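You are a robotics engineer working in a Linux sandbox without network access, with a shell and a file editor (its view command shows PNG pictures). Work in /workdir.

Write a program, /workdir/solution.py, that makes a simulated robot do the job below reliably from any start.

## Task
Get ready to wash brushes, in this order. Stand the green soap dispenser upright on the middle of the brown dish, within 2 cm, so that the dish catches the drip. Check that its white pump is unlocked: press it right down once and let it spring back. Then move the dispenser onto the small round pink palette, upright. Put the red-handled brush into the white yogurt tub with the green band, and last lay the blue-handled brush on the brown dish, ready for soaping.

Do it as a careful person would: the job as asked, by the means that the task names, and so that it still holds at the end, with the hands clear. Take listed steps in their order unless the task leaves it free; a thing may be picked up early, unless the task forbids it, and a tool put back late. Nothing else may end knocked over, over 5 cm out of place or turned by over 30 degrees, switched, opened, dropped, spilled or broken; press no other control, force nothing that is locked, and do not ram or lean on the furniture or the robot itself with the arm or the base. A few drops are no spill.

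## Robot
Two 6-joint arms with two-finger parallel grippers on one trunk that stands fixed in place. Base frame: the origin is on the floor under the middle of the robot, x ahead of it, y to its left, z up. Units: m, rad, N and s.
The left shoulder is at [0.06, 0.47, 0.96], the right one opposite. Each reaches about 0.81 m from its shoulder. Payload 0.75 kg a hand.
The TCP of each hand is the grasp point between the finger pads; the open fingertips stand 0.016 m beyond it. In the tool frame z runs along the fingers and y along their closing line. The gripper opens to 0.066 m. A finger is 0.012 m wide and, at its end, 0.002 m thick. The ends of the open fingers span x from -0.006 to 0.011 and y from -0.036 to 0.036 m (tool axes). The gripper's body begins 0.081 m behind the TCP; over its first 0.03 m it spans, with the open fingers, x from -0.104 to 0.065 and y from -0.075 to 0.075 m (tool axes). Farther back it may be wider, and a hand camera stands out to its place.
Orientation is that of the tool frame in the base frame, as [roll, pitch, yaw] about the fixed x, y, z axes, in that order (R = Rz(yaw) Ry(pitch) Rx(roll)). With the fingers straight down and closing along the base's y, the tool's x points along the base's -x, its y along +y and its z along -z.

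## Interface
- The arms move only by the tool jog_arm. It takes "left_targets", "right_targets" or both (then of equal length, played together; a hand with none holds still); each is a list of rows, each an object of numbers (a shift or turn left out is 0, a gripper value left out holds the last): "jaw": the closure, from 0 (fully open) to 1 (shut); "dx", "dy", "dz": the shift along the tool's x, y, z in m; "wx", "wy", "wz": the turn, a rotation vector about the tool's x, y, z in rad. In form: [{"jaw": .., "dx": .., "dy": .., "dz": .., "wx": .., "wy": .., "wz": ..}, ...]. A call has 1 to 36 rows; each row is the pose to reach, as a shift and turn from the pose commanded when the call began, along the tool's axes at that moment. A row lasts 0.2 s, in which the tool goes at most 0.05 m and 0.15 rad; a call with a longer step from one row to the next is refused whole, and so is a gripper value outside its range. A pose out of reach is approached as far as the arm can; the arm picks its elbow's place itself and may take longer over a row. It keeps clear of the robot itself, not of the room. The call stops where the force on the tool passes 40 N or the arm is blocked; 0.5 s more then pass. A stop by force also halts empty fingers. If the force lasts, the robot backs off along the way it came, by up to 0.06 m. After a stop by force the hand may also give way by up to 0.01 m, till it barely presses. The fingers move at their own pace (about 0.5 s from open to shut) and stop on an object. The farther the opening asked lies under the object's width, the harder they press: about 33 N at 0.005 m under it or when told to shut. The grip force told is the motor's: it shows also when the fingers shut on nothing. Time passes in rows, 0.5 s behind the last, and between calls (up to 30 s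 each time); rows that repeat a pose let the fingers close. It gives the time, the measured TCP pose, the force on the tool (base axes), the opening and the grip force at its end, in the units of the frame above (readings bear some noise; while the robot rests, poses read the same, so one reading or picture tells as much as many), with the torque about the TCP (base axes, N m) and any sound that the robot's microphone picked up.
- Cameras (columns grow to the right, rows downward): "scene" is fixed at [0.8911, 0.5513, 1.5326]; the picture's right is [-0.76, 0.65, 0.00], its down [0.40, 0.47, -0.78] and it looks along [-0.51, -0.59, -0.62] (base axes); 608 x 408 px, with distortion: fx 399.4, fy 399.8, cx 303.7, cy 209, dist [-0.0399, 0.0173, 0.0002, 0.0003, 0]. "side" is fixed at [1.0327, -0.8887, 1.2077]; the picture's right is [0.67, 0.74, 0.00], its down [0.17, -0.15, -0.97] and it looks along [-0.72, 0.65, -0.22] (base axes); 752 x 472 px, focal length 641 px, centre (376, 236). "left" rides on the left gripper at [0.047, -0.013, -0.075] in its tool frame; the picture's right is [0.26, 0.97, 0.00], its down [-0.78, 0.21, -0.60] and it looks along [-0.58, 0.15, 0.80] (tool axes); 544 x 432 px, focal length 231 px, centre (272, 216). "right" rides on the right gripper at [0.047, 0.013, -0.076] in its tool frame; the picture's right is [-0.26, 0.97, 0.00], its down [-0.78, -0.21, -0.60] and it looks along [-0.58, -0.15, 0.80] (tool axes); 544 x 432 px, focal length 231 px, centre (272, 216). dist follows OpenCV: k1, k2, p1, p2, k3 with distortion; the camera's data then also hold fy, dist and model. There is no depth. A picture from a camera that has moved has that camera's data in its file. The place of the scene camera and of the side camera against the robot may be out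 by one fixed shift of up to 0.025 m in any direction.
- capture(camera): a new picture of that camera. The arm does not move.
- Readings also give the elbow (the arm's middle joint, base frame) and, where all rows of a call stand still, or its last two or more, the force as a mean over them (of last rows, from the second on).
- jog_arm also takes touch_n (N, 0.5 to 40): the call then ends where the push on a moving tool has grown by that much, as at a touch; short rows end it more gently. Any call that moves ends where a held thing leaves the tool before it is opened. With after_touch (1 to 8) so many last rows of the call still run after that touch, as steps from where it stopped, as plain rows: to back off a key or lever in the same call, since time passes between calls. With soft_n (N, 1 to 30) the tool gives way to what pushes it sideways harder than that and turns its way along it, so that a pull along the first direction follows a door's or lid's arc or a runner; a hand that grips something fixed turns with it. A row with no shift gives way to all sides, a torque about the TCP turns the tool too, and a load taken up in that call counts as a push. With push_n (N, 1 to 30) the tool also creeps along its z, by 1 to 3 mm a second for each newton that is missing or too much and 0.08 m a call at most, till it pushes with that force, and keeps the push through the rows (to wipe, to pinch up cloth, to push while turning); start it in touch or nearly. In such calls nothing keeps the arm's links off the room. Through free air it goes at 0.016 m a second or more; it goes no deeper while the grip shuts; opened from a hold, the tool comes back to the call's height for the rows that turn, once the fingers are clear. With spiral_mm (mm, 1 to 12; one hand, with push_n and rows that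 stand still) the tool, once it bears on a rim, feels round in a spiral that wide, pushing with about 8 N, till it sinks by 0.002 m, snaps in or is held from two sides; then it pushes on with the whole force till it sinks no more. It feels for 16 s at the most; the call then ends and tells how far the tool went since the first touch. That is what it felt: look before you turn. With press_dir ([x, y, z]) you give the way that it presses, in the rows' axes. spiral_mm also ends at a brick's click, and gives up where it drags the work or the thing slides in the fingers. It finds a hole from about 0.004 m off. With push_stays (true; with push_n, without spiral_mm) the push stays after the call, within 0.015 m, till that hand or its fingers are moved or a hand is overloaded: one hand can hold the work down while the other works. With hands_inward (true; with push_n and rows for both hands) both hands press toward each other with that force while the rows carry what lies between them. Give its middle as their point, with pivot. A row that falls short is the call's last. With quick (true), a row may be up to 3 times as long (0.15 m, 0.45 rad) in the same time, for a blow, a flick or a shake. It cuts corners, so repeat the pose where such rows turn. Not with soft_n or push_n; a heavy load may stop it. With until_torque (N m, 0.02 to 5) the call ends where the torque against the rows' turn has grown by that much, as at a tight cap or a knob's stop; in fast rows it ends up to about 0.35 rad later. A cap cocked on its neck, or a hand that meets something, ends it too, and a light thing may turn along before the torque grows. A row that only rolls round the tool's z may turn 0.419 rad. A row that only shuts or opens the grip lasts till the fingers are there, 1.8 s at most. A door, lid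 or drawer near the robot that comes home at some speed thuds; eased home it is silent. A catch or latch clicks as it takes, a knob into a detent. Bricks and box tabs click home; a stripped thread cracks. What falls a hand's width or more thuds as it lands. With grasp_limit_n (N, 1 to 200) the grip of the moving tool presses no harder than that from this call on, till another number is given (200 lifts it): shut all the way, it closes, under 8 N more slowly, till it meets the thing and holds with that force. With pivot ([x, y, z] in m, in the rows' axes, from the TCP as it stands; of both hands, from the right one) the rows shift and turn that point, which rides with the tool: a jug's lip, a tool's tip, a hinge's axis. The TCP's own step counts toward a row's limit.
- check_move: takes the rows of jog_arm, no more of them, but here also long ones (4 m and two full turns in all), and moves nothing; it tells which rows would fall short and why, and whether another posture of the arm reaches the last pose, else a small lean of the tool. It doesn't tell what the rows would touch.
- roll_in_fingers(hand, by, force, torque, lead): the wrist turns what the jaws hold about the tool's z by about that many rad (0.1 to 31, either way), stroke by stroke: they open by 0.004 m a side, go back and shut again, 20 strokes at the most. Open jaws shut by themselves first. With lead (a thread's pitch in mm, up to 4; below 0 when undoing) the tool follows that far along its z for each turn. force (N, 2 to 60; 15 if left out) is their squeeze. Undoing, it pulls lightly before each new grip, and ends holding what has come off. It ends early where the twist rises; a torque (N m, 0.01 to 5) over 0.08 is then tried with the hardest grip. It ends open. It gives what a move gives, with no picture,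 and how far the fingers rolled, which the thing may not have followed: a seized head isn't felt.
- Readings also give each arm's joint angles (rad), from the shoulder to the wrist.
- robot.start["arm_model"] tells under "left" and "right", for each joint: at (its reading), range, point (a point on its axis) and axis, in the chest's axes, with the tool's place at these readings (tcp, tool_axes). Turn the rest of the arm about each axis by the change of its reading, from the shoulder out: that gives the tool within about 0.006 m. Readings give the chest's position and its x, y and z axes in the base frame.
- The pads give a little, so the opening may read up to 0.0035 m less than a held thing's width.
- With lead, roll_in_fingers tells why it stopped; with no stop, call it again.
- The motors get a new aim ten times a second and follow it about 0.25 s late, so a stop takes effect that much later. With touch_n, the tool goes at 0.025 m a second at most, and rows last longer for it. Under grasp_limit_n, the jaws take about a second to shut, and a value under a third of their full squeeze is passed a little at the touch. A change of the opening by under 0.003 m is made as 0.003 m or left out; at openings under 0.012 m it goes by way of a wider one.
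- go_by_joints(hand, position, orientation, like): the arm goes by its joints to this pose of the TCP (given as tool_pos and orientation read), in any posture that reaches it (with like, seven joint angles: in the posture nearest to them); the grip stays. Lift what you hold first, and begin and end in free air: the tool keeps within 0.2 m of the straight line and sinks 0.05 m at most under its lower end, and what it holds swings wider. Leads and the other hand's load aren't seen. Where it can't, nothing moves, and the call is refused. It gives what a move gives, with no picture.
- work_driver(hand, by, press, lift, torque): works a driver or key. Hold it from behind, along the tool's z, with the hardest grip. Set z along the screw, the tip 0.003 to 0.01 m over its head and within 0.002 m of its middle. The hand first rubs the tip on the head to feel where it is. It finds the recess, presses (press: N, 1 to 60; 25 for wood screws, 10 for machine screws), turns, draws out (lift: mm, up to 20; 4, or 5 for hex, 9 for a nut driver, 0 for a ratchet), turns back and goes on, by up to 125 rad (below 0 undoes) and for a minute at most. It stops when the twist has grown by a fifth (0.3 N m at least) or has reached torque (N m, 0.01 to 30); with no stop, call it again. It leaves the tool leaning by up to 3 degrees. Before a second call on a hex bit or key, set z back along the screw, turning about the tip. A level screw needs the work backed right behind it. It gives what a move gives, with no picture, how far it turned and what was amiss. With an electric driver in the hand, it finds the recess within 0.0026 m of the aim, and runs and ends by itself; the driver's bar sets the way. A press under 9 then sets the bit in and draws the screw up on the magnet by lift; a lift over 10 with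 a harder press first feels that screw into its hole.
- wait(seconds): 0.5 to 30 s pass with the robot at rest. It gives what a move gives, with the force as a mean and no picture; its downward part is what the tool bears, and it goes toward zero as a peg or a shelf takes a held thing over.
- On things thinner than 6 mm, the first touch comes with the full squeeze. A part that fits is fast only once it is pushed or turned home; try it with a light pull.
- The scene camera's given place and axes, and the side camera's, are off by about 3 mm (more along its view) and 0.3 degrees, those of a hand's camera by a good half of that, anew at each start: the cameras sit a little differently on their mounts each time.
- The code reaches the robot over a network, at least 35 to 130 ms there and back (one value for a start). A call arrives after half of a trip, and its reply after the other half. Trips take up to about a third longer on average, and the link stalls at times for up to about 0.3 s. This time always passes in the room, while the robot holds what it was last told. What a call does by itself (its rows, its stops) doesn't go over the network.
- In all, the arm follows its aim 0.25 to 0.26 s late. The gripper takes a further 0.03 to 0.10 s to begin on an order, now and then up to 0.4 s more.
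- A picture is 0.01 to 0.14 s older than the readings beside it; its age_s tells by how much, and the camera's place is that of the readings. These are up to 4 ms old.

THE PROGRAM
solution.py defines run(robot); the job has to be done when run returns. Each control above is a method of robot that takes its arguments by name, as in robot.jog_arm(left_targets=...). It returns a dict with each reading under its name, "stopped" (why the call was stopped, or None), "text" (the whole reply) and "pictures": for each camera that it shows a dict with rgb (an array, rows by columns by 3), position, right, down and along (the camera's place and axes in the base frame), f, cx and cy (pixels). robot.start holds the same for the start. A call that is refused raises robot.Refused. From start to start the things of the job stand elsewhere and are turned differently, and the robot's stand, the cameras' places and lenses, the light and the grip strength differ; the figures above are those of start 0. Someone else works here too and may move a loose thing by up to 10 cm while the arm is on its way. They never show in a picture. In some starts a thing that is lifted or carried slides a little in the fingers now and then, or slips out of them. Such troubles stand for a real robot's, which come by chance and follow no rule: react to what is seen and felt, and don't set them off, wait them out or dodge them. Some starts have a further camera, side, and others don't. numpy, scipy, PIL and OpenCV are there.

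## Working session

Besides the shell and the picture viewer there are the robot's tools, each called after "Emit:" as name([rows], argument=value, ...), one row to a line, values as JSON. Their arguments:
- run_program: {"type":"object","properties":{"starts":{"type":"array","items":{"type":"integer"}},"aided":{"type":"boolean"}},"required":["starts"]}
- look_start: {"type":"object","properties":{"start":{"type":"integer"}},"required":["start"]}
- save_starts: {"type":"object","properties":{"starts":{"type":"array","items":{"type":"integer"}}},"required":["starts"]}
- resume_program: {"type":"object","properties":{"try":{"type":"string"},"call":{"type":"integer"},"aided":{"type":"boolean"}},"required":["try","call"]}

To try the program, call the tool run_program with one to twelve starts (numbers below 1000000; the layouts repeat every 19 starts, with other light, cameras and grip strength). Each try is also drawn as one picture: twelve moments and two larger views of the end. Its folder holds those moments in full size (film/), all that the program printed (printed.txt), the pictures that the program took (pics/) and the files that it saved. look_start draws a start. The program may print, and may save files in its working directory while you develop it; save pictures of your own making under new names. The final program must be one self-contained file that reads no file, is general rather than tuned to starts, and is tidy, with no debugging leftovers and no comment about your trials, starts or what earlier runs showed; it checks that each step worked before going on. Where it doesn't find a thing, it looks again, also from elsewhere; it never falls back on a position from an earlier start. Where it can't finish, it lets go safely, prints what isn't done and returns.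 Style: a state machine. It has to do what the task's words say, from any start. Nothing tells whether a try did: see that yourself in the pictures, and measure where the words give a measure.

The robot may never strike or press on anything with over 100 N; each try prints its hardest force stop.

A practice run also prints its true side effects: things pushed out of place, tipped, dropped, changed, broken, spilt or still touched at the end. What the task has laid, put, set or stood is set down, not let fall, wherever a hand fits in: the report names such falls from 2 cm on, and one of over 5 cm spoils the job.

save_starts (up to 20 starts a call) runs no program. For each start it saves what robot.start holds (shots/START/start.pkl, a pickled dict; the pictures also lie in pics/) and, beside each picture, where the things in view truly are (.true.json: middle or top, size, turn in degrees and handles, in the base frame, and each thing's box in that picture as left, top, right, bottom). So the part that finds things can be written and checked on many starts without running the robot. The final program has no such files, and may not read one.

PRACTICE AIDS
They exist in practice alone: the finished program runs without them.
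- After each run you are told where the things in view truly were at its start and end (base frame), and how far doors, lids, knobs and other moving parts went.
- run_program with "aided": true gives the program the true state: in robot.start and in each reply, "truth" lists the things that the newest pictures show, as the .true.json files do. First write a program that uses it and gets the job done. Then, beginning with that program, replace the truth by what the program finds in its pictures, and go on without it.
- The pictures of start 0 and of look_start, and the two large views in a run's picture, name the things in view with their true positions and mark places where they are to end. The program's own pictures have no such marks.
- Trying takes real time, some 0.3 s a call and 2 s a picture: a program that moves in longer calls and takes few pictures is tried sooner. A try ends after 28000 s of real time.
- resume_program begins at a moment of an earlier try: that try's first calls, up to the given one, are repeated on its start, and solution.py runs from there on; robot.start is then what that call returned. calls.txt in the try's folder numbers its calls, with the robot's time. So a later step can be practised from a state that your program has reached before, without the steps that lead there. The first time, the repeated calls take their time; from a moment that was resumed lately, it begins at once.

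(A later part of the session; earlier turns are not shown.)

Emit:
run_program(starts=[59,60,61,62,64,65,66,67,82,87], aided=true)

```text
start 59: the program ran to its end; ended at 235 s after 154 calls; force stops 0; side effects: none; picture: runs/025_start59/film.png
truly, at the start (base frame, m): soap dispenser middle [0.574, -0.322, 0.848], turned 90.0 degrees; glazed dish middle [0.591, -0.112, 0.793], turned 96.0 degrees; soap dispenser pump middle [0.574, -0.332, 0.938], slid to -0.0 (shut 0.0, open 0.013); round palette middle [0.405, -0.243, 0.786], turned 27.0 degrees; wash brush middle [0.474, 0.263, 0.786], turned -175.0 degrees; yogurt tub middle [0.628, 0.094, 0.844], turned 48.0 degrees; glaze brush middle [0.393, 0.1, 0.786], turned 74.0 degrees; string spool middle [0.41, 0.4, 0.818], turned 90.0 degrees
truly, at the end (base frame, m): soap dispenser middle [0.36, -0.254, 0.86], turned 106.0 degrees; glazed dish middle [0.582, -0.12, 0.793], turned 101.0 degrees; soap dispenser pump middle [0.363, -0.263, 0.95], slid to -0.0 (shut 0.0, open 0.013); round palette middle [0.361, -0.25, 0.786], turned 13.0 degrees; wash brush middle [0.628, 0.119, 0.878], turned -90.0 degrees; yogurt tub middle [0.628, 0.094, 0.844], turned 48.0 degrees; glaze brush middle [0.585, -0.119, 0.811], turned 45.0 degrees; string spool middle [0.41, 0.4, 0.818], turned 90.0 degrees; twine offcut middle [0.51, 0.404, 0.782]
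truly, parts that move: soap dispenser pump slides from 0 (shut) to 13 (open) mm: -0 at the start, -0 to 13 on the way, -0 at the end; stickered laptop lid turns from 0 (shut) to 135 (open) degrees: 107 at the start, 107 to 107 on the way, 107 at the end

start 60: the program ran to its end; ended at 342 s after 198 calls; force stops 0; side effects: none; picture: runs/025_start60/film.png
truly, at the start (base frame, m): soap dispenser middle [0.507, -0.294, 0.848], turned 90.0 degrees; glazed dish middle [0.61, -0.093, 0.793], turned -52.0 degrees; soap dispenser pump middle [0.507, -0.304, 0.938], slid to -0.0 (shut 0.0, open 0.013); round palette middle [0.376, -0.183, 0.786], turned 47.0 degrees; wash brush middle [0.545, 0.247, 0.786], turned -175.0 degrees; yogurt tub middle [0.645, 0.103, 0.844], turned -175.0 degrees; glaze brush middle [0.37, 0.25, 0.786], turned -115.0 degrees
truly, at the end (base frame, m): soap dispenser middle [0.377, -0.184, 0.861], turned 106.0 degrees; glazed dish middle [0.61, -0.093, 0.793], turned -53.0 degrees; soap dispenser pump middle [0.38, -0.193, 0.95], slid to -0.0 (shut 0.0, open 0.013); round palette middle [0.376, -0.183, 0.786], turned 47.0 degrees; wash brush middle [0.643, 0.128, 0.877], turned -90.0 degrees; yogurt tub middle [0.645, 0.103, 0.844], turned -175.0 degrees; glaze brush middle [0.611, -0.094, 0.811], turned -126.0 degrees; string spool middle [0.36, 0.45, 0.818], turned 90.0 degrees; twine offcut middle [0.46, 0.454, 0.782]; card set middle [0.64, 0.388, 0.819], turned 108.0 degrees; card set middle [0.645, 0.386, 0.822], turned 120.0 degrees; card set middle [0.649, 0.387, 0.825], turned 112.0 degrees; card set middle [0.655, 0.382, 0.828], turned 117.0 degrees; card set middle [0.638, 0.393, 0.816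], turned 116.0 degrees; paperback book middle [0.643, 0.364, 0.797], turned 110.0 degrees
truly, parts that move: soap dispenser pump slides from 0 (shut) to 13 (open) mm: -0 at the start, -0 to 13 on the way, -0 at the end; stickered laptop lid turns from 0 (shut) to 135 (open) degrees: 107 at the start, 107 to 107 on the way, 107 at the end

start 61: the program ran to its end; ended at 328 s after 208 calls; force stops 0; side effects: none; picture: runs/025_start61/film.png
truly, at the start (base frame, m): soap dispenser middle [0.672, -0.128, 0.848], turned 90.0 degrees; glazed dish middle [0.519, -0.017, 0.793], turned -93.0 degrees; soap dispenser pump middle [0.672, -0.138, 0.938], slid to -0.0 (shut 0.0, open 0.013); round palette middle [0.531, -0.188, 0.786], turned 15.0 degrees; wash brush middle [0.468, 0.243, 0.786], turned 96.0 degrees; yogurt tub middle [0.568, 0.133, 0.844], turned 88.0 degrees; glaze brush middle [0.423, 0.026, 0.786], turned -90.0 degrees
truly, at the end (base frame, m): soap dispenser middle [0.531, -0.19, 0.861], turned 75.0 degrees; glazed dish middle [0.519, -0.017, 0.793], turned -93.0 degrees; soap dispenser pump middle [0.529, -0.199, 0.95], slid to -0.0 (shut 0.0, open 0.013); round palette middle [0.531, -0.188, 0.786], turned 15.0 degrees; wash brush middle [0.568, 0.108, 0.878], turned 90.0 degrees; yogurt tub middle [0.568, 0.134, 0.844], turned 88.0 degrees; glaze brush middle [0.52, -0.017, 0.811], turned -46.0 degrees; string spool middle [0.36, 0.45, 0.818], turned 90.0 degrees; twine offcut middle [0.46, 0.454, 0.782]; card set middle [0.64, 0.388, 0.819], turned 108.0 degrees; card set middle [0.645, 0.386, 0.822], turned 120.0 degrees; card set middle [0.649, 0.387, 0.825], turned 112.0 degrees; card set middle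 [0.655, 0.382, 0.828], turned 117.0 degrees
truly, parts that move: soap dispenser pump slides from 0 (shut) to 13 (open) mm: -0 at the start, -0 to 13 on the way, -0 at the end; stickered laptop lid turns from 0 (shut) to 135 (open) degrees: 107 at the start, 107 to 107 on the way, 107 at the end
123 Setback: stopped in row 12 (left hand): the held thing left the tool; the commanded pose is now the measured one.

start 62: the program ran to its end; ended at 297 s after 189 calls; force stops 0; side effects: none; picture: runs/025_start62/film.png
truly, at the start (base frame, m): soap dispenser middle [0.64, -0.223, 0.848], turned 90.0 degrees; glazed dish middle [0.597, 0.041, 0.793], turned 9.0 degrees; soap dispenser pump middle [0.64, -0.233, 0.938], slid to -0.0 (shut 0.0, open 0.013); round palette middle [0.431, -0.13, 0.786], turned 159.0 degrees; wash brush middle [0.422, 0.333, 0.786], turned -8.0 degrees; yogurt tub middle [0.597, 0.21, 0.844], turned 92.0 degrees; glaze brush middle [0.358, 0.143, 0.786], turned 122.0 degrees
truly, at the end (base frame, m): soap dispenser middle [0.429, -0.131, 0.861], turned 105.0 degrees; glazed dish middle [0.597, 0.041, 0.793], turned 9.0 degrees; soap dispenser pump middle [0.432, -0.14, 0.95], slid to -0.0 (shut 0.0, open 0.013); round palette middle [0.431, -0.13, 0.786], turned 159.0 degrees; wash brush middle [0.588, 0.194, 0.871], turned 54.0 degrees; yogurt tub middle [0.597, 0.21, 0.844], turned 92.0 degrees; glaze brush middle [0.598, 0.04, 0.811], turned -15.0 degrees; string spool middle [0.36, 0.5, 0.818], turned 90.0 degrees
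truly, parts that move: soap dispenser pump slides from 0 (shut) to 13 (open) mm: -0 at the start, -0 to 13 on the way, -0 at the end; stickered laptop lid turns from 0 (shut) to 135 (open) degrees: 107 at the start, 107 to 107 on the way, 107 at the end
101 Setback: stopped in row 15 (left hand): the held thing left the tool; the commanded pose is now the measured one.

start 64: the program ran to its end; ended at 234 s after 148 calls; force stops 0; side effects: none; picture: runs/025_start64/film.png
truly, at the start (base frame, m): soap dispenser middle [0.56, -0.147, 0.848], turned 90.0 degrees; glazed dish middle [0.571, 0.02, 0.793], turned 12.0 degrees; soap dispenser pump middle [0.56, -0.157, 0.938], slid to -0.0 (shut 0.0, open 0.013); round palette middle [0.446, -0.199, 0.786], turned -100.0 degrees; wash brush middle [0.439, 0.251, 0.786], turned 84.0 degrees; yogurt tub middle [0.612, 0.206, 0.844], turned 44.0 degrees; glaze brush middle [0.349, 0.251, 0.786], turned -107.0 degrees
truly, at the end (base frame, m): soap dispenser middle [0.446, -0.199, 0.861], turned 166.0 degrees; glazed dish middle [0.571, 0.02, 0.793], turned 12.0 degrees; soap dispenser pump middle [0.456, -0.202, 0.95], slid to -0.0 (shut 0.0, open 0.013); round palette middle [0.446, -0.199, 0.786], turned -100.0 degrees; wash brush middle [0.626, 0.191, 0.871], turned 134.0 degrees; yogurt tub middle [0.613, 0.205, 0.844], turned 44.0 degrees; glaze brush middle [0.571, 0.019, 0.811], turned -47.0 degrees; string spool middle [0.36, 0.5, 0.818], turned 90.0 degrees
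truly, parts that move: soap dispenser pump slides from 0 (shut) to 13 (open) mm: -0 at the start, -0 to 13 on the way, -0 at the end; stickered laptop lid turns from 0 (shut) to 135 (open) degrees: 107 at the start, 107 to 107 on the way, 107 at the end

start 65: the program ran to its end; ended at 250 s after 153 calls; force stops 0; side effects: none; picture: runs/025_start65/film.png
truly, at the start (base frame, m): soap dispenser middle [0.531, -0.179, 0.848], turned 90.0 degrees; glazed dish middle [0.424, 0.045, 0.793], turned 2.0 degrees; soap dispenser pump middle [0.531, -0.189, 0.938], slid to -0.0 (shut 0.0, open 0.013); round palette middle [0.384, -0.182, 0.786], turned 132.0 degrees; wash brush middle [0.475, 0.249, 0.786], turned -73.0 degrees; yogurt tub middle [0.624, 0.197, 0.844], turned 157.0 degrees; glaze brush middle [0.377, 0.231, 0.786], turned -88.0 degrees; string spool middle [0.36, 0.5, 0.818], turned 90.0 degrees
truly, at the end (base frame, m): soap dispenser middle [0.385, -0.183, 0.861], turned 88.0 degrees; glazed dish middle [0.424, 0.045, 0.793], turned 2.0 degrees; soap dispenser pump middle [0.385, -0.193, 0.95], slid to -0.0 (shut 0.0, open 0.013); round palette middle [0.384, -0.182, 0.786], turned 132.0 degrees; wash brush middle [0.614, 0.22, 0.878], turned -68.0 degrees; yogurt tub middle [0.624, 0.197, 0.844], turned 157.0 degrees; glaze brush middle [0.424, 0.043, 0.811], turned -88.0 degrees; string spool middle [0.36, 0.5, 0.818], turned 90.0 degrees
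truly, parts that move: soap dispenser pump slides from 0 (shut) to 13 (open) mm: -0 at the start, -0 to 13 on the way, -0 at the end; stickered laptop lid turns from 0 (shut) to 135 (open) degrees: 107 at the start, 107 to 107 on the way, 107 at the end

start 66: the program crashed; ended at 376 s after 140 calls; force stops 0; side effects: hand soap tipped; yogurt tub was pushed out of place; picture: runs/025_start66/film.png
truly, at the start (base frame, m): soap dispenser middle [0.515, -0.184, 0.848], turned 90.0 degrees; glazed dish middle [0.465, -0.016, 0.793], turned 91.0 degrees; soap dispenser pump middle [0.515, -0.194, 0.938], slid to -0.0 (shut 0.0, open 0.013); round palette middle [0.391, -0.213, 0.786], turned 4.0 degrees; wash brush middle [0.498, 0.24, 0.786], turned -84.0 degrees; yogurt tub middle [0.611, 0.118, 0.844], turned 14.0 degrees; glaze brush middle [0.358, 0.194, 0.786], turned 125.0 degrees
truly, at the end (base frame, m): soap dispenser middle [0.553, 0.082, 0.804], turned 99.0 degrees; glazed dish middle [0.464, -0.022, 0.793], turned 86.0 degrees; soap dispenser pump middle [0.644, 0.086, 0.803], slid to -0.0 (shut 0.0, open 0.013); round palette middle [0.391, -0.213, 0.786], turned 4.0 degrees; wash brush middle [0.498, 0.24, 0.786], turned -84.0 degrees; yogurt tub middle [0.668, 0.17, 0.844], turned 13.0 degrees; glaze brush middle [0.358, 0.194, 0.786], turned 125.0 degrees; string spool middle [0.36, 0.45, 0.818], turned 90.0 degrees; twine offcut middle [0.46, 0.454, 0.782]; card set middle [0.64, 0.388, 0.819], turned 108.0 degrees; card set middle [0.645, 0.386, 0.822], turned 120.0 degrees; card set middle [0.649, 0.387, 0.825], turned 112.0 degrees; card set middle [0.655, 0.383, 0.828], turned 117.0 degrees; card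 set middle [0.638, 0.393, 0.816], turned 116.0 degrees; paperback book middle [0.643, 0.365, 0.797], turned 110.0 degrees
truly, parts that move: soap dispenser pump slides from 0 (shut) to 13 (open) mm: -0 at the start, -0 to 13 on the way, -0 at the end; stickered laptop lid turns from 0 (shut) to 135 (open) degrees: 107 at the start, 107 to 107 on the way, 107 at the end
call last):
  File "<frozen runpy>", line 203, in _run_module_as_main
  File "<frozen runpy>", line 88, in _run_code
  File "solution.py", line 1922, in run
    try: _run(robot)
         ~~~~^^^^^^^
  File "solution.py", line 1863, in run
    Job(robot).run()
    ~~~~~~~~~~~~~~^^
  File "solution.py", line 1550, in run
    state = getattr(self, state.name.lower())()
  File "solution.py", line 1890, in g
    r=f(self,*a,**k)
  File "solution.py", line 1890, in g
    r=f(self,*a,**k)
  File "solution.py", line 1712, in choose
    self.plan, self.direct = self.planner.transfer(step.thing, step.goals())
                             ~~~~~~~~~~~~~~~~~~~~~^^^^^^^^^^^^^^^^^^^^^^^^^^
  File "solution.py", line 1388, in transfer
    if plan := self.stopover(thing, pickups, goals, reserve):
               ~~~~~~~~~~~~~^^^^^^^^^^^^^^^^^^^^^^^^^^^^^^^^
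  File "solution.py", line 1375, in stopover
    if len(again) > 2 and self.delivery(thing, again, goals, reserve + 0.03):
                          ~~~~~~~~~~~~~^^^^^^^^^^^^^^^^^^^^^^^^^^^^^^^^^^^^^
  File "solution.py", line 1351, in delivery
    extra, carry = self.carry(plan.arm, thing, plan.grasp, plan.approach[-1], plan.retreat[0], reserve)
                   ~~~~~~~~~~^^^^^^^^^^^^^^^^^^^^^^^^^^^^^^^^^^^^^^^^^^^^^^^^^^^^^^^^^^^^^^^^^^^^^^^^^^
  File "solution.py", line 1313, in carry
    tools.append(shifted(tool, lift(tool) * UP))
                               ~~~~^^^^^^
  File "solution.py", line 1295, in lift
    return self.room.lift(np.c_[places, spheres[:, 3]], [thing])
           ~~~~~~~~~~~~~~^^^^^^^^^^^^^^^^^^^^^^^^^^^^^^^^^^^^^^^
  File "solution.py", line 1209, in lift
    while height < 0.5 and (lack := -self.clearance(spheres + (0, 0, height, 0), ignored)) > 0:
                                     ~~~~~~~~~~~~~~^^^^^^^^^^^^^^^^^^^^^^^^^^^^^^^^^^^^^^
  File "solution.py", line 1204, in clearance
    return (np.minimum(self.gaps(points, ignored), points[..., 2] - TABLE_Z + 0.006) - spheres[..., 3]).min(-1)
                       ~~~~~~~~~^^^^^^^^^^^^^^^^^
  File "solution.py", line 1889, in g
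    if before: before(self,*a,**k)
               ~~~~~~^^^^^^^^^^^^^
  File "solution.py", line 1913, in _dog
    if time.process_time()-CPU[0]>400 or len(LOG)>900: raise RuntimeError('watchdog')
                                                       ^^^^^^^^^^^^^^^^^^^^^^^^^^^^^^
RuntimeError: watchdog

start 67: the program ran to its end; ended at 272 s after 172 calls; force stops 0; side effects: pink palette tipped; pink palette on the floor; dish was pushed out of place; pink palette was pushed out of place; picture: runs/025_start67/film.png
truly, at the start (base frame, m): soap dispenser middle [0.452, -0.18, 0.848], turned 90.0 degrees; glazed dish middle [0.589, 0.004, 0.793], turned -157.0 degrees; soap dispenser pump middle [0.452, -0.19, 0.938], slid to -0.0 (shut 0.0, open 0.013); round palette middle [0.351, -0.018, 0.786], turned 144.0 degrees; wash brush middle [0.458, 0.255, 0.786], turned 108.0 degrees; yogurt tub middle [0.598, 0.233, 0.844], turned 166.0 degrees; glaze brush middle [0.332, 0.253, 0.786], turned -100.0 degrees
truly, at the end (base frame, m): soap dispenser middle [0.494, 0.064, 0.849], turned 114.0 degrees; glazed dish middle [0.405, -0.034, 0.793], turned 171.0 degrees; soap dispenser pump middle [0.498, 0.055, 0.938], slid to -0.0 (shut 0.0, open 0.013); round palette middle [0.302, -0.019, 0.05], turned -39.0 degrees; wash brush middle [0.458, 0.255, 0.786], turned 108.0 degrees; yogurt tub middle [0.598, 0.233, 0.844], turned 166.0 degrees; glaze brush middle [0.332, 0.253, 0.786], turned -100.0 degrees; string spool middle [0.36, 0.5, 0.818], turned 90.0 degrees; twine offcut middle [0.46, 0.504, 0.782]
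truly, parts that move: soap dispenser pump slides from 0 (shut) to 13 (open) mm: -0 at the start, -0 to 13 on the way, -0 at the end; stickered laptop lid turns from 0 (shut) to 135 (open) degrees: 107 at the start, 107 to 107 on the way, 107 at the end
130 Setback: the left arm has no free way.
170 Not found: pink palette
172 Not done: stand the dispenser on the palette.
172 Not done: put the red brush into the tub.
172 Not done: lay the blue brush on the dish.

start 82: the program ran to its end; ended at 280 s after 168 calls; force stops 0; side effects: none; picture: runs/025_start82/film.png
truly, at the start (base frame, m): soap dispenser middle [0.478, -0.219, 0.848], turned 90.0 degrees; glazed dish middle [0.605, -0.046, 0.793], turned 19.0 degrees; soap dispenser pump middle [0.478, -0.229, 0.938], slid to -0.0 (shut 0.0, open 0.013); round palette middle [0.364, -0.216, 0.786], turned -98.0 degrees; wash brush middle [0.474, 0.157, 0.786], turned 88.0 degrees; yogurt tub middle [0.643, 0.163, 0.844], turned 91.0 degrees; glaze brush middle [0.331, 0.194, 0.786], turned -108.0 degrees
truly, at the end (base frame, m): soap dispenser middle [0.365, -0.215, 0.861], turned 91.0 degrees; glazed dish middle [0.605, -0.046, 0.793], turned 19.0 degrees; soap dispenser pump middle [0.365, -0.225, 0.95], slid to -0.0 (shut 0.0, open 0.013); round palette middle [0.364, -0.216, 0.786], turned -98.0 degrees; wash brush middle [0.625, 0.147, 0.878], turned 45.0 degrees; yogurt tub middle [0.644, 0.162, 0.844], turned 90.0 degrees; glaze brush middle [0.605, -0.048, 0.811], turned -48.0 degrees; string spool middle [0.36, 0.45, 0.818], turned 90.0 degrees; twine offcut middle [0.46, 0.454, 0.782]; card set middle [0.64, 0.388, 0.819], turned 108.0 degrees; card set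 middle [0.645, 0.386, 0.822], turned 120.0 degrees; card set middle [0.649, 0.387, 0.825], turned 112.0 degrees
truly, parts that move: soap dispenser pump slides from 0 (shut) to 13 (open) mm: -0 at the start, -0 to 13 on the way, -0 at the end; stickered laptop lid turns from 0 (shut) to 135 (open) degrees: 107 at the start, 107 to 107 on the way, 107 at the end
102 Setback: the red brush has moved.

start 87: the program ran to its end; ended at 240 s after 153 calls; force stops 0; side effects: none; picture: runs/025_start87/film.png
truly, at the start (base frame, m): soap dispenser middle [0.621, -0.06, 0.848], turned 90.0 degrees; glazed dish middle [0.485, -0.01, 0.793], turned -1.0 degrees; soap dispenser pump middle [0.621, -0.07, 0.938], slid to -0.0 (shut 0.0, open 0.013); round palette middle [0.516, -0.183, 0.786], turned 76.0 degrees; wash brush middle [0.481, 0.258, 0.786], turned 114.0 degrees; yogurt tub middle [0.631, 0.186, 0.844], turned -4.0 degrees; glaze brush middle [0.366, 0.105, 0.786], turned 80.0 degrees; string spool middle [0.36, 0.45, 0.818], turned 90.0 degrees
truly, at the end (base frame, m): soap dispenser middle [0.516, -0.185, 0.861], turned 76.0 degrees; glazed dish middle [0.485, -0.01, 0.793], turned -1.0 degrees; soap dispenser pump middle [0.514, -0.194, 0.95], slid to -0.0 (shut 0.0, open 0.013); round palette middle [0.516, -0.183, 0.786], turned 76.0 degrees; wash brush middle [0.65, 0.184, 0.871], turned -180.0 degrees; yogurt tub middle [0.631, 0.186, 0.844], turned -4.0 degrees; glaze brush middle [0.483, -0.011, 0.811], turned 49.0 degrees; string spool middle [0.36, 0.45, 0.818], turned 90.0 degrees; twine offcut middle [0.46, 0.454, 0.782]; card set middle [0.64, 0.388, 0.819], turned 108.0 degrees; card set middle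 [0.645, 0.386, 0.822], turned 120.0 degrees; card set middle [0.649, 0.387, 0.825], turned 112.0 degrees; card set middle [0.655, 0.383, 0.828], turned 117.0 degrees; card set middle [0.638, 0.393, 0.816], turned 116.0 degrees; paperback book middle [0.643, 0.365, 0.797], turned 110.0 degrees
truly, parts that move: soap dispenser pump slides from 0 (shut) to 13 (open) mm: -0 at the start, -0 to 13 on the way, -0 at the end; stickered laptop lid turns from 0 (shut) to 135 (open) degrees: 107 at the start, 107 to 107 on the way, 107 at the end
```

```bash
cd /workdir/dev; python sm.py 025; grep -v "find \(red\|blue\|yog\|pink\)" ../runs/025_start66/notes.txt | cut -c1-175 | head -120
```

```text
025_start59 Rtcas|Rpi|Rtcacas|Ltcas|Rtcas|k wall=440,226MB so0.65 yo0.66 br0.84 pi0.75 re0.90 bl0.86
    102:soap~0.60 112:soap~0.59 124:soap~0.60 129:redERR8@1.10 138:soap~0.56 149:soap~0.59
025_start60 Rtcas|Rpi|Rtcas|LtcasLtcas|LtcasRtRtcas|k wall=667,232MB so0.73 yo0.80 br0.85 pi0.66 re0.79 bl0.98
    114:red~0.00 131:pink~0.54 147:redERR9@0.80 169:pink~0.56 169:redERR9@0.79 173:redERR9@0.81
025_start61 Rtcas|Rpi|Rtcas|LtcasLtcR?LtcasLtcas|Ltcas|k wall=618,240MB so0.81 yo0.67 br0.76 pi0.72 re0.89 bl0.70
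    113:red~0.18 153:red~0.00
    123 PRINT Setback: stopped in row 12 (left hand): the held thing left the tool; the commanded pose is now the measured one.
025_start62 Rtcas|Lpi|Ltcas|LtcR?Ltcas|LtcasLtcas|k wall=559,234MB so0.68 yo0.75 br0.90 pi0.65 re0.85 bl0.90
    138:redERR11@0.94
    101 PRINT Setback: stopped in row 15 (left hand): the held thing left the tool; the commanded pose is now the measured one.
025_start64 Rtcas|Lpi|Rtcas|Ltcas|Ltcas|k wall=448,231MB so0.65 yo0.81 br0.91 pi0.70 re0.77 bl0.89
    32:red~0.54 71:yogurtERR13@0.95 71:blueERR8@1.06 75:soap~0.62 80:blueERR8@1.06 95:blueERR10@0.90 121:redERR7@0.83
025_start65 Rtcas|Lpi|Rtcas|Ltcas|Ltcas|k wall=469,236MB so0.64 yo0.90 br0.90 pi0.74 re0.74 bl1.07
    99:pink~0.55 121:pink~0.53 135:pink~0.61
025_start66 Rtcas|Lpi|RtcR?LtcR?R?R?R?LtR? wall=2672,229MB so0.63 yo0.91 br0.84 pi0.95 re1.07 bl1.02
    87:soap~0.08 91:blue~0.56 127:blue~0.00
    79 PRINT Setback: stopped in row 7 (right hand): the held thing left the tool; the commanded pose is now the measured one.
    100 PRINT Setback: stopped in row 7 (left hand): the held thing left the tool; the commanded pose is now the measured one.
    108 PRINT Setback: no way was found to move the soap dispenser.
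    113 PRINT Setback: no way was found to move the soap dispenser.
    118 PRINT Setback: no way was found to move the soap dispenser.
    133 PRINT Setback: the fingers missed the soap dispenser.
025_start67 Rtcas|Lpi|LtcaLtLtcacasLtR?G wall=552,259MB so0.72 yo0.97 br1.00 pi0.86 re0.83 bl0.76
    78:brown~0.15 78:pink~0.00 82:brown~0.00 82:pink~0.00 86:brown~0.15 86:pink~0.00 92:brown~0.15 92:pink~0.00 96:brown~0.15 96:pink~0.00 105:brown~0.15 105:pink~0.00 109:brown~0.00 109:pink~0.00 113:brown~0.15 113:pink~0.00 117:brown~0.15 117:pink~0.00 129:brown~0.14 129:pink~0.00 138:brown~0.16 138:pink~0.00 138:pink~0.00 143:bro
    75    TEXT heard: thud
    130 PRINT Setback: the left arm has no free way.
    170 PRINT Not found: pink palette
    172 PRINT Not done: stand the dispenser on the palette.
    172 PRINT Not done: put the red brush into the tub.
    172 PRINT Not done: lay the blue brush on the dish.
025_start82 Rtcas|Rpi|Rtcas|LtR?Ltcas|Ltcas|k wall=521,229MB so0.65 yo0.75 br0.92 pi0.77 re0.85 bl0.97
    30:blue~0.59 96:blue~0.52 141:redERR15@0.89 151:redERR14@0.92 163:redERR14@0.92 168:redERR12@0.90
    102 PRINT Setback: the red brush has moved.
025_start87 Rtcas|Lpi|Rtcas|Ltcacas|RtRtcas|k wall=468,229MB so0.64 yo0.67 br0.89 pi0.77 re0.78 bl0.82
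    94:blueERR13@1.02 104:brown~0.56
0 STATE CALIBRATE t=0 cpu=0 wall=0
3     move l (449.3 300.1 1079.3) miss (-0.7 0.1 -0.7 0.1 3.2 2.3) F [2.1, -2.0, -3.3] load 0.0 w 0.066
6     move r (450.6 -298.7 1081.5) miss (0.6 1.3 1.5 3.6 -7.9 2.6) F [-16.2, -6.8, -9.1] load 0.0 w 0.066
9     move l (470.6 179.2 1072.1) miss (0.6 -0.8 2.1 -5.8 -6.3 2.0) F [-0.9, 2.5, 1.4] load 0.0 w 0.066
10     move r (469.5 -179.7 1070.6) miss (-0.5 0.3 0.6 -0.4 -1.5 7.2) F [-18.5, -14.2, -9.5] load 0.0 w 0.066
13     move l (380.5 251.2 1039.5) miss (0.5 1.2 -0.5 4.6 3.7 1.6) F [11.8, -6.4, 4.2] load 0.0 w 0.066
14     move r (380.7 -250.2 1039.6) miss (0.7 -0.2 -0.4 -3.4 3.0 -1.2) F [12.6, 8.9, 4.7] load 0.0 w 0.066
17   find soap dispenser 1.01  (513.1 -182.5 848.5) yaw -90 tilt 0.0 err (-1.9 1.5 0.5) tyaw 90.0 ttilt 0
17   find brown dish 1.10  (462.3 -15.2 793.0) yaw -1 tilt 0.0 err (-2.7 0.8 0.0) tyaw 91.0 ttilt 0
17 STATE CHOOSE t=30 cpu=22 wall=96
17   plan right grasp (0.0 0.0 124.7) [ 0.24  0.91 -0.34] goal (462.3 -15.2 787.0) [ 0.87  0.76  1.56 -1.56  1.03  2.25] [ 1.06  0.82  1.42 -1.73  0.76  2.17]
17 STATE TAKE t=30 cpu=22 wall=97
18     move l (420.6 143.0 1060.8) miss (-1.1 0.3 -0.7 2.4 -0.0 1.8) F [-13.1, 8.0, -5.4] load 0.0 w 0.066
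19     move r (449.3 -165.1 928.7) miss (-0.3 0.3 0.1 8.6 3.6 -4.6) F [-7.8, -14.0, 2.9] load 0.0 w 0.066
21   find soap dispenser 0.84  (512.6 -182.5 848.5) yaw -91 tilt 0.0 err (-2.4 1.5 0.5) tyaw 90.0 ttilt 0
21   find brown dish 1.09  (462.5 -15.2 793.0) yaw 0 tilt 0.0 err (-2.5 0.8 0.0) tyaw 91.0 ttilt 0
22     move r (495.9 -177.9 910.2) miss (-0.4 -0.0 -0.6 10.4 8.7 -4.0) F [-11.3, -11.8, 4.5] load 0.0 w 0.066
23     move r (496.1 -178.4 909.2) miss (-0.2 -0.5 -1.7 6.4 7.0 -3.5) F [2.1, 3.1, 4.1] load 0.0 w 0.066
24     move r (512.3 -182.5 903.6) miss (-0.3 -0.0 -1.0 1.8 3.2 -1.1) F [-10.5, -10.3, 4.5] load 0.0 w 0.066
26   find soap dispenser 0.70  (512.6 -182.3 848.5) yaw -91 tilt 0.0 err (-2.4 1.7 0.5) tyaw 90.0 ttilt 0
27     grip r 0.0297 25.0 (513.8 -182.2 903.7) [ 0.87  0.78  1.53 -1.55  1.05  2.25]
27 STATE CARRY t=63 cpu=24 wall=137
28     move r (461.9 -14.7 951.5) miss (-1.5 -0.4 0.2 -2.3 2.7 1.7) F [-9.0, -15.1, 1.1] load 3.0 w 0.0297
28 STATE AIM t=66 cpu=24 wall=142
29     TRUE soap dispenser [0.465, -0.015, 0.898] 120.0 0 [0.829, 0.967] None
31   find brown dish 1.07  (462.2 -14.3 793.0) yaw 2 tilt 0.0 err (-2.8 1.7 0.0) tyaw 91.0 ttilt 0
31   find soap dispenser 0.88  (461.4 -13.9 897.2) yaw -61 tilt 0.2 err (-3.6 0.1 -0.8) tyaw 120.0 ttilt 0
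31   in hand moved (0.6 1.8 0.9 0.0 -1.3 3.7)
31 STATE SET_DOWN t=66 cpu=25 wall=148
32     move r (462.0 -15.1 948.0) miss (-0.7 0.3 0.5 1.5 2.3 0.3) F [1.9, 3.6, 2.8] load 3.0 w 0.0297
33     move r (463.0 -15.8 919.8) miss (0.2 -0.4 -0.0 -1.6 5.5 1.9) F [2.4, 3.7, 1.9] load 3.0 w 0.0297
34     move r (463.1 -16.3 908.8) miss (0.3 -1.0 -1.0 -3.8 4.7 -2.7) F [-0.3, -1.5, 3.8] load 3.0 w 0.0297
35     move r (463.1 -16.3 908.7) miss (0.3 -1.0 -0.2 0.6 0.5 -5.3) F [1.8, 0.9, 6.5] load 0.0 w 0.0297
36     TRUE soap dispenser [0.465, -0.016, 0.855] 120.0 0 [0.786, 0.923] None
37   find brown dish 0.97  (461.9 -14.9 793.0) yaw 3 tilt 0.0 err (-3.1 1.1 0.0) tyaw 91.0 ttilt 0
38     grip r 0.0658 0.1 (463.0 -16.9 908.3) [ 1.06  0.84  1.39 -1.71  0.79  2.17]
39     move r (399.3 -33.0 931.7) miss (0.1 -0.6 -1.0 2.6 3.7 -4.1) F [8.0, 16.0, -7.4] load 0.0 w 0.0658
42   find brown dish 0.97  (461.9 -15.1 793.0) yaw 3 tilt 0.0 err (-3.1 0.9 0.0) tyaw 91.0 ttilt 0
42   find soap dispenser 0.96  (461.6 -14.7 855.5) yaw -61 tilt 0.0 err (-3.4 1.3 0.5) tyaw 120.0 ttilt 0
42 STATE CHOOSE t=79 cpu=26 wall=171
42 PRINT Done: stand the dispenser on the dish.
42 STATE CHOOSE t=79 cpu=26 wall=171
42   plan left grasp (-7.0 -7.0 179.9) [ 0.61  0.61 -0.5 ] goal (461.6 -14.7 787.0) [-1.09  0.74  1.19  1.14  0.7  -1.5 ] [-1.09  0.74  1.19  1.14  0.7  -1.5 ]
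42 STATE PRESS t=79 cpu=26 wall=172
43     move r (415.5 -175.5 1043.9) miss (0.1 -0.1 -3.4 -6.3 9.5 4.3) F [-14.3, -7.4, -6.7] load 0.0 w 0.0658
44     move l (392.2 5.4 1010.0) miss (-1.6 0.7 -3.9 6.1 11.7 1.7) F [-0.7, 2.5, 3.2] load 0.0 w 0.066
47   find soap dispenser 1.09  (462.0 -14.5 855.5) yaw -59 tilt 0.0 err (-3.0 1.5 0.5) tyaw 120.0 ttilt 0
47   find brown dish 0.98  (463.3 -13.0 793.0) yaw 1 tilt 0.0 err (-1.7 3.0 0.0) tyaw 91.0 ttilt 0
48     move l (452.1 -13.2 980.6) miss (-0.3 -1.2 1.7 -4.7 1.8 -4.0) F [-9.8, 15.9, 0.3] load 0.0 w 0.0
49     move l (452.2 -12.4 967.4) miss (-0.2 -0.4 0.4 -2.3 3.6 -2.0) F [1.0, -2.6, 6.0] load 0.0 w 0.0
50     move l (452.6 -12.0 963.9) miss (0.2 -0.0 -2.0 2.8 -0.7 -0.1) F [1.8, -2.8, 8.2] load -4 w 0.0
51     move l (452.7 -12.8 962.2) miss (0.3 -0.8 -0.7 0.4 -4.5 -4.3) F [1.3, -3.5, 11.4] load -6 w 0.0
52     move l (453.1 -12.6 960.3) miss (0.7 -0.6 -1.0 -2.3 -4.1 -1.9) F [1.5, -4.1, 13.9] load -8 w 0.0
53     move l (453.0 -12.6 958.4) miss (0.6 -0.6 -0.9 -0.8 -2.7 -0.2) F [-0.7, -2.7, 14.1] load -10 w 0.0
54     move l (453.2 -12.5 957.1) miss (0.8 -0.5 -0.3 -1.0 -2.9 1.7) F [2.9, -4.8, 18.1] load -12 w 0.0
55     move l (453.4 -12.3 956.2) miss (1.0 -0.2 0.0 -0.0 -3.3 1.3) F [1.6, -4.7, 18.9] load -14 w 0.0
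56     move l (453.1 -12.4 954.7) miss (0.7 -0.4 -0.5 1.5 -3.8 -1.4) F [-2.2, 4.7, 19.8] load -16 w 0.0
57     move l (452.7 -13.4 953.7) miss (0.3 -1.4 0.0 -3.7 0.1 -6.8) F [1.1, -4.4, 24.0] load -18 w 0.0
58     move l (453.0 -12.7 952.5) miss (0.6 -0.7 -0.2 -0.7 1.2 -4.5) F [-2.6, 3.0, 25.6] load -20 w 0.0
59     move l (453.5 -12.6 952.4) miss (1.1 -0.6 0.9 -6.4 -7.5 -2.4) F [-1.5, 1.7, 29.0] load -22 w 0.0
60     move l (453.6 -12.4 952.3) miss (1.1 -0.4 0.9 2.3 -9.8 -4.5) F [-0.3, -0.2, 30.9] load -24 w 0.0
61     move l (454.0 -12.5 952.2) miss (1.6 -0.4 0.9 8.7 -11.3 -12.1) F [-3.8, 2.8, 30.4] load -26 w 0.0
62     move l (454.0 -12.5 952.1) miss (1.6 -0.4 0.9 -0.2 -9.0 -6.0) F [-1.4, 3.1, 35.0] load -28 w 0.0
63     move l (454.6 -12.5 953.0) miss (0.7 -0.0 0.9 4.2 -3.1 -4.0) F [-6.0, 7.9, 18.6] load -14.0 w 0.0
64     move l (451.7 -12.7 981.2) miss (-0.7 -0.7 -0.8 -4.6 4.0 -2.8) F [2.8, -2.9, -7.4] load 0.0 w 0.0
65     grip l 0.066 0.1 (452.2 -12.9 985.6) [-1.09  0.75  1.16  1.11  0.74 -1.49]
66     move l (392.8 2.0 1018.1) miss (-0.6 -0.2 -2.3 -6.3 4.3 3.6) F [8.7, -17.8, -2.1] load 0.0 w 0.066
66 STATE INSPECT t=118 cpu=27 wall=237
69   find soap dispenser 1.09  (462.0 -14.5 855.5) yaw -60 tilt 0.0 err (-3.0 1.5 0.5) tyaw 120.0 ttilt 0
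69   find brown dish 0.98  (463.5 -13.1 793.0) yaw 1 tilt 0.0 err (-1.5 2.9 0.0) tyaw 91.0 ttilt 0
69 PRINT Done: press the pump and let it spring back.
69 STATE CHOOSE t=118 cpu=28 wall=240
69   plan right grasp (0.0 0.0 124.7) [ 0.47  0.81 -0.34] goal (388.7 -212.3 792.0) [ 1.11  0.94  1.18 -1.47  1.03  2.03] [ 1.1   0.53  1.95 -1.49  1.19  2.44]
69 STATE TAKE t=118 cpu=28 wall=240
70     move l (385.4 89.2 1172.6) miss (-0.3 0.5 1.3 2.9 -0.8 0.9) F [-0.5, -0.3, -8.2] load 0.0 w 0.066
71     move r (396.6 -14.6 936.0) miss (0.4 0.4 0.4 9.0 -6.9 -1.2) F [-3.2, -15.4, 2.6] load 0.0 w 0.0658
73   find soap dispenser 0.92  (461.8 -14.4 855.5) yaw -60 tilt 0.0 err (-3.2 1.6 0.5) tyaw 120.0 ttilt 0
73   find brown dish 0.84  (463.5 -13.1 793.0) yaw 1 tilt 0.0 err (-1.5 2.9 0.0) tyaw 91.0 ttilt 0
74     move r (444.0 -14.2 917.9) miss (-0.9 0.3 0.1 4.5 1.7 1.9) F [-8.6, -17.2, 4.1] load 0.0 w 0.0658
75     move r (461.2 -14.5 911.6) miss (-0.6 -0.1 -0.1 4.0 1.5 1.9) F [-9.8, -16.9, 3.5] load 0.0 w 0.0658
77   find soap dispenser 0.75  (461.7 -14.7 855.5) yaw -58 tilt 0.0 err (-3.3 1.3 0.5) tyaw 120.0 ttilt 0
78     grip r 0.03 24.7 (462.3 -13.7 910.9) [ 1.11  0.95  1.18 -1.46  1.03  2.02]
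78 STATE CARRY t=136 cpu=29 wall=267
79    TEXT stopped in row 7 (right hand): the held thing left the tool; the commanded pose is now the measured one
79 PRINT Setback: stopped in row 7 (right hand): the held thing left the tool; the commanded pose is now the measured one.
79 STATE RECOVER t=139 cpu=29 wall=272
80     grip r 0.0655 0.1 (439.5 -75.3 950.5) [ 1.11  0.73  1.44 -1.44  1.09  2.07]
82     move r (373.8 -70.9 973.9) miss (-0.2 -0.6 -0.9 4.2 4.0 -2.5) F [7.1, 16.3, -5.2] load 0.0 w 0.0655
82 STATE SEARCH t=145 cpu=29 wall=286
83     move r (359.9 -160.3 1081.8) miss (-0.1 -0.3 1.8 0.5 -4.2 -5.0) F [-3.3, -1.2, -9.2] load 0.0 w 0.0655
84     move l (361.4 159.3 1075.1) miss (1.4 -0.7 -4.9 9.9 13.1 4.9) F [14.6, -14.2, 6.5] load 0.0 w 0.066
85     TRUE soap dispenser [0.536, 0.099, 0.804] 119.0 90 [0.777, 0.832] None
85     TRUE yogurt tub [0.663, 0.167, 0.844] 11.0 0 [0.78, 0.908] None
87   find soap dispenser 0.08 UNSEEN (438.6 -75.9 848.5) yaw -64 tilt 0.0 err (-97.4 -174.9 44.5) tyaw 119.0 ttilt 90
87   find brown dish 1.04  (464.1 -15.6 793.0) yaw -2 tilt 0.0 err (-0.9 2.4 0.0) tyaw 91.0 ttilt 0
87   find soap dispenser 0.99  (532.7 100.7 804.8) yaw -60 tilt 89.9 err (-3.3 1.7 0.8) tyaw 119.0 ttilt 90
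87 STATE CHOOSE t=153 cpu=33 wall=307
87   plan left grasp (-5.5 -5.5 123.0) [0.69 0.69 0.21] goal (389.6 -211.3 792.0) [-0.52  0.92  1.31 -0.75  0.16 -0.44] [-1.04  1.34  0.77 -2.84  0.74  2.9 ]
87 STATE TAKE t=153 cpu=263 wall=579
88     move r (257.6 -316.1 1056.3) miss (-0.2 -0.8 -0.4 -3.2 5.6 0.9) F [8.8, 3.5, 7.0] load 0.0 w 0.0655
89     move l (539.3 167.2 851.0) miss (-2.8 2.9 -11.0 15.1 18.4 3.0) F [0.9, 0.0, 3.5] load 0.0 w 0.066
91   find soap dispenser 1.00  (532.6 100.4 804.3) yaw -61 tilt 90.0 err (-3.4 1.4 0.3) tyaw 119.0 ttilt 90
91   find brown dish 1.03  (462.9 -15.7 793.0) yaw -1 tilt 0.0 err (-2.1 2.3 0.0) tyaw 91.0 ttilt 0
92     move l (566.6 141.9 824.6) miss (-1.8 1.6 -5.1 13.8 3.8 0.7) F [-12.6, 4.7, 6.2] load 0.0 w 0.066
93     move l (566.8 141.2 825.8) miss (-1.5 0.9 -3.9 8.7 5.1 -0.1) F [1.6, -2.8, -6.2] load 0.0 w 0.066
94     move l (567.1 141.5 826.2) miss (-1.3 1.2 -3.5 11.3 4.2 0.5) F [-0.4, -0.6, -8.5] load 0.0 w 0.066
95     move l (568.2 141.8 827.7) miss (-0.2 1.6 -2.1 8.9 4.7 2.4) F [-0.3, -1.3, -8.3] load 0.0 w 0.066
96     move l (576.9 133.3 816.2) miss (-0.5 1.5 -0.5 4.5 -1.4 3.8) F [-14.8, 6.5, 7.1] load 0.0 w 0.066
98   find soap dispenser 0.63  (532.6 101.4 804.0) yaw -63 tilt 90.6 err (-3.4 2.4 -0.0) tyaw 119.0 ttilt 90
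99     grip l 0.0302 24.5 (576.5 132.2 814.2) [-0.52  0.92  1.32 -0.81  0.17 -0.37]
99 STATE CARRY t=202 cpu=265 wall=649
100    TEXT stopped in row 7 (left hand): the held thing left the tool; the commanded pose is now the measured one
100 PRINT Setback: stopped in row 7 (left hand): the held thing left the tool; the commanded pose is now the measured one.
100 STATE RECOVER t=205 cpu=265 wall=653
101     grip l 0.0655 0.0 (577.4 131.6 911.8) [-0.52  0.74  1.27 -0.42  0.35 -0.79]
103     move l (541.9 164.5 967.4) miss (0.4 0.2 5.1 5.8 -20.9 -7.6) F [16.3, -9.0, -2.9] load 0.0 w 0.0655
103 STATE SEARCH t=211 cpu=265 wall=662
104     move l (360.9 160.3 1086.1) miss (0.9 0.3 6.1 -11.6 -18.6 -7.9) F [3.1, -2.3, -5.4] load 0.0 w 0.0655
105     move r (361.9 -160.4 1076.0) miss (1.9 -0.3 -4.0 -15.3 3.5 0.3) F [-13.9, -14.7, -11.7] load 0.0 w 0.0655
106     TRUE soap dispenser [0.547, 0.089, 0.804] 120.0 90 [0.778, 0.831] None
```

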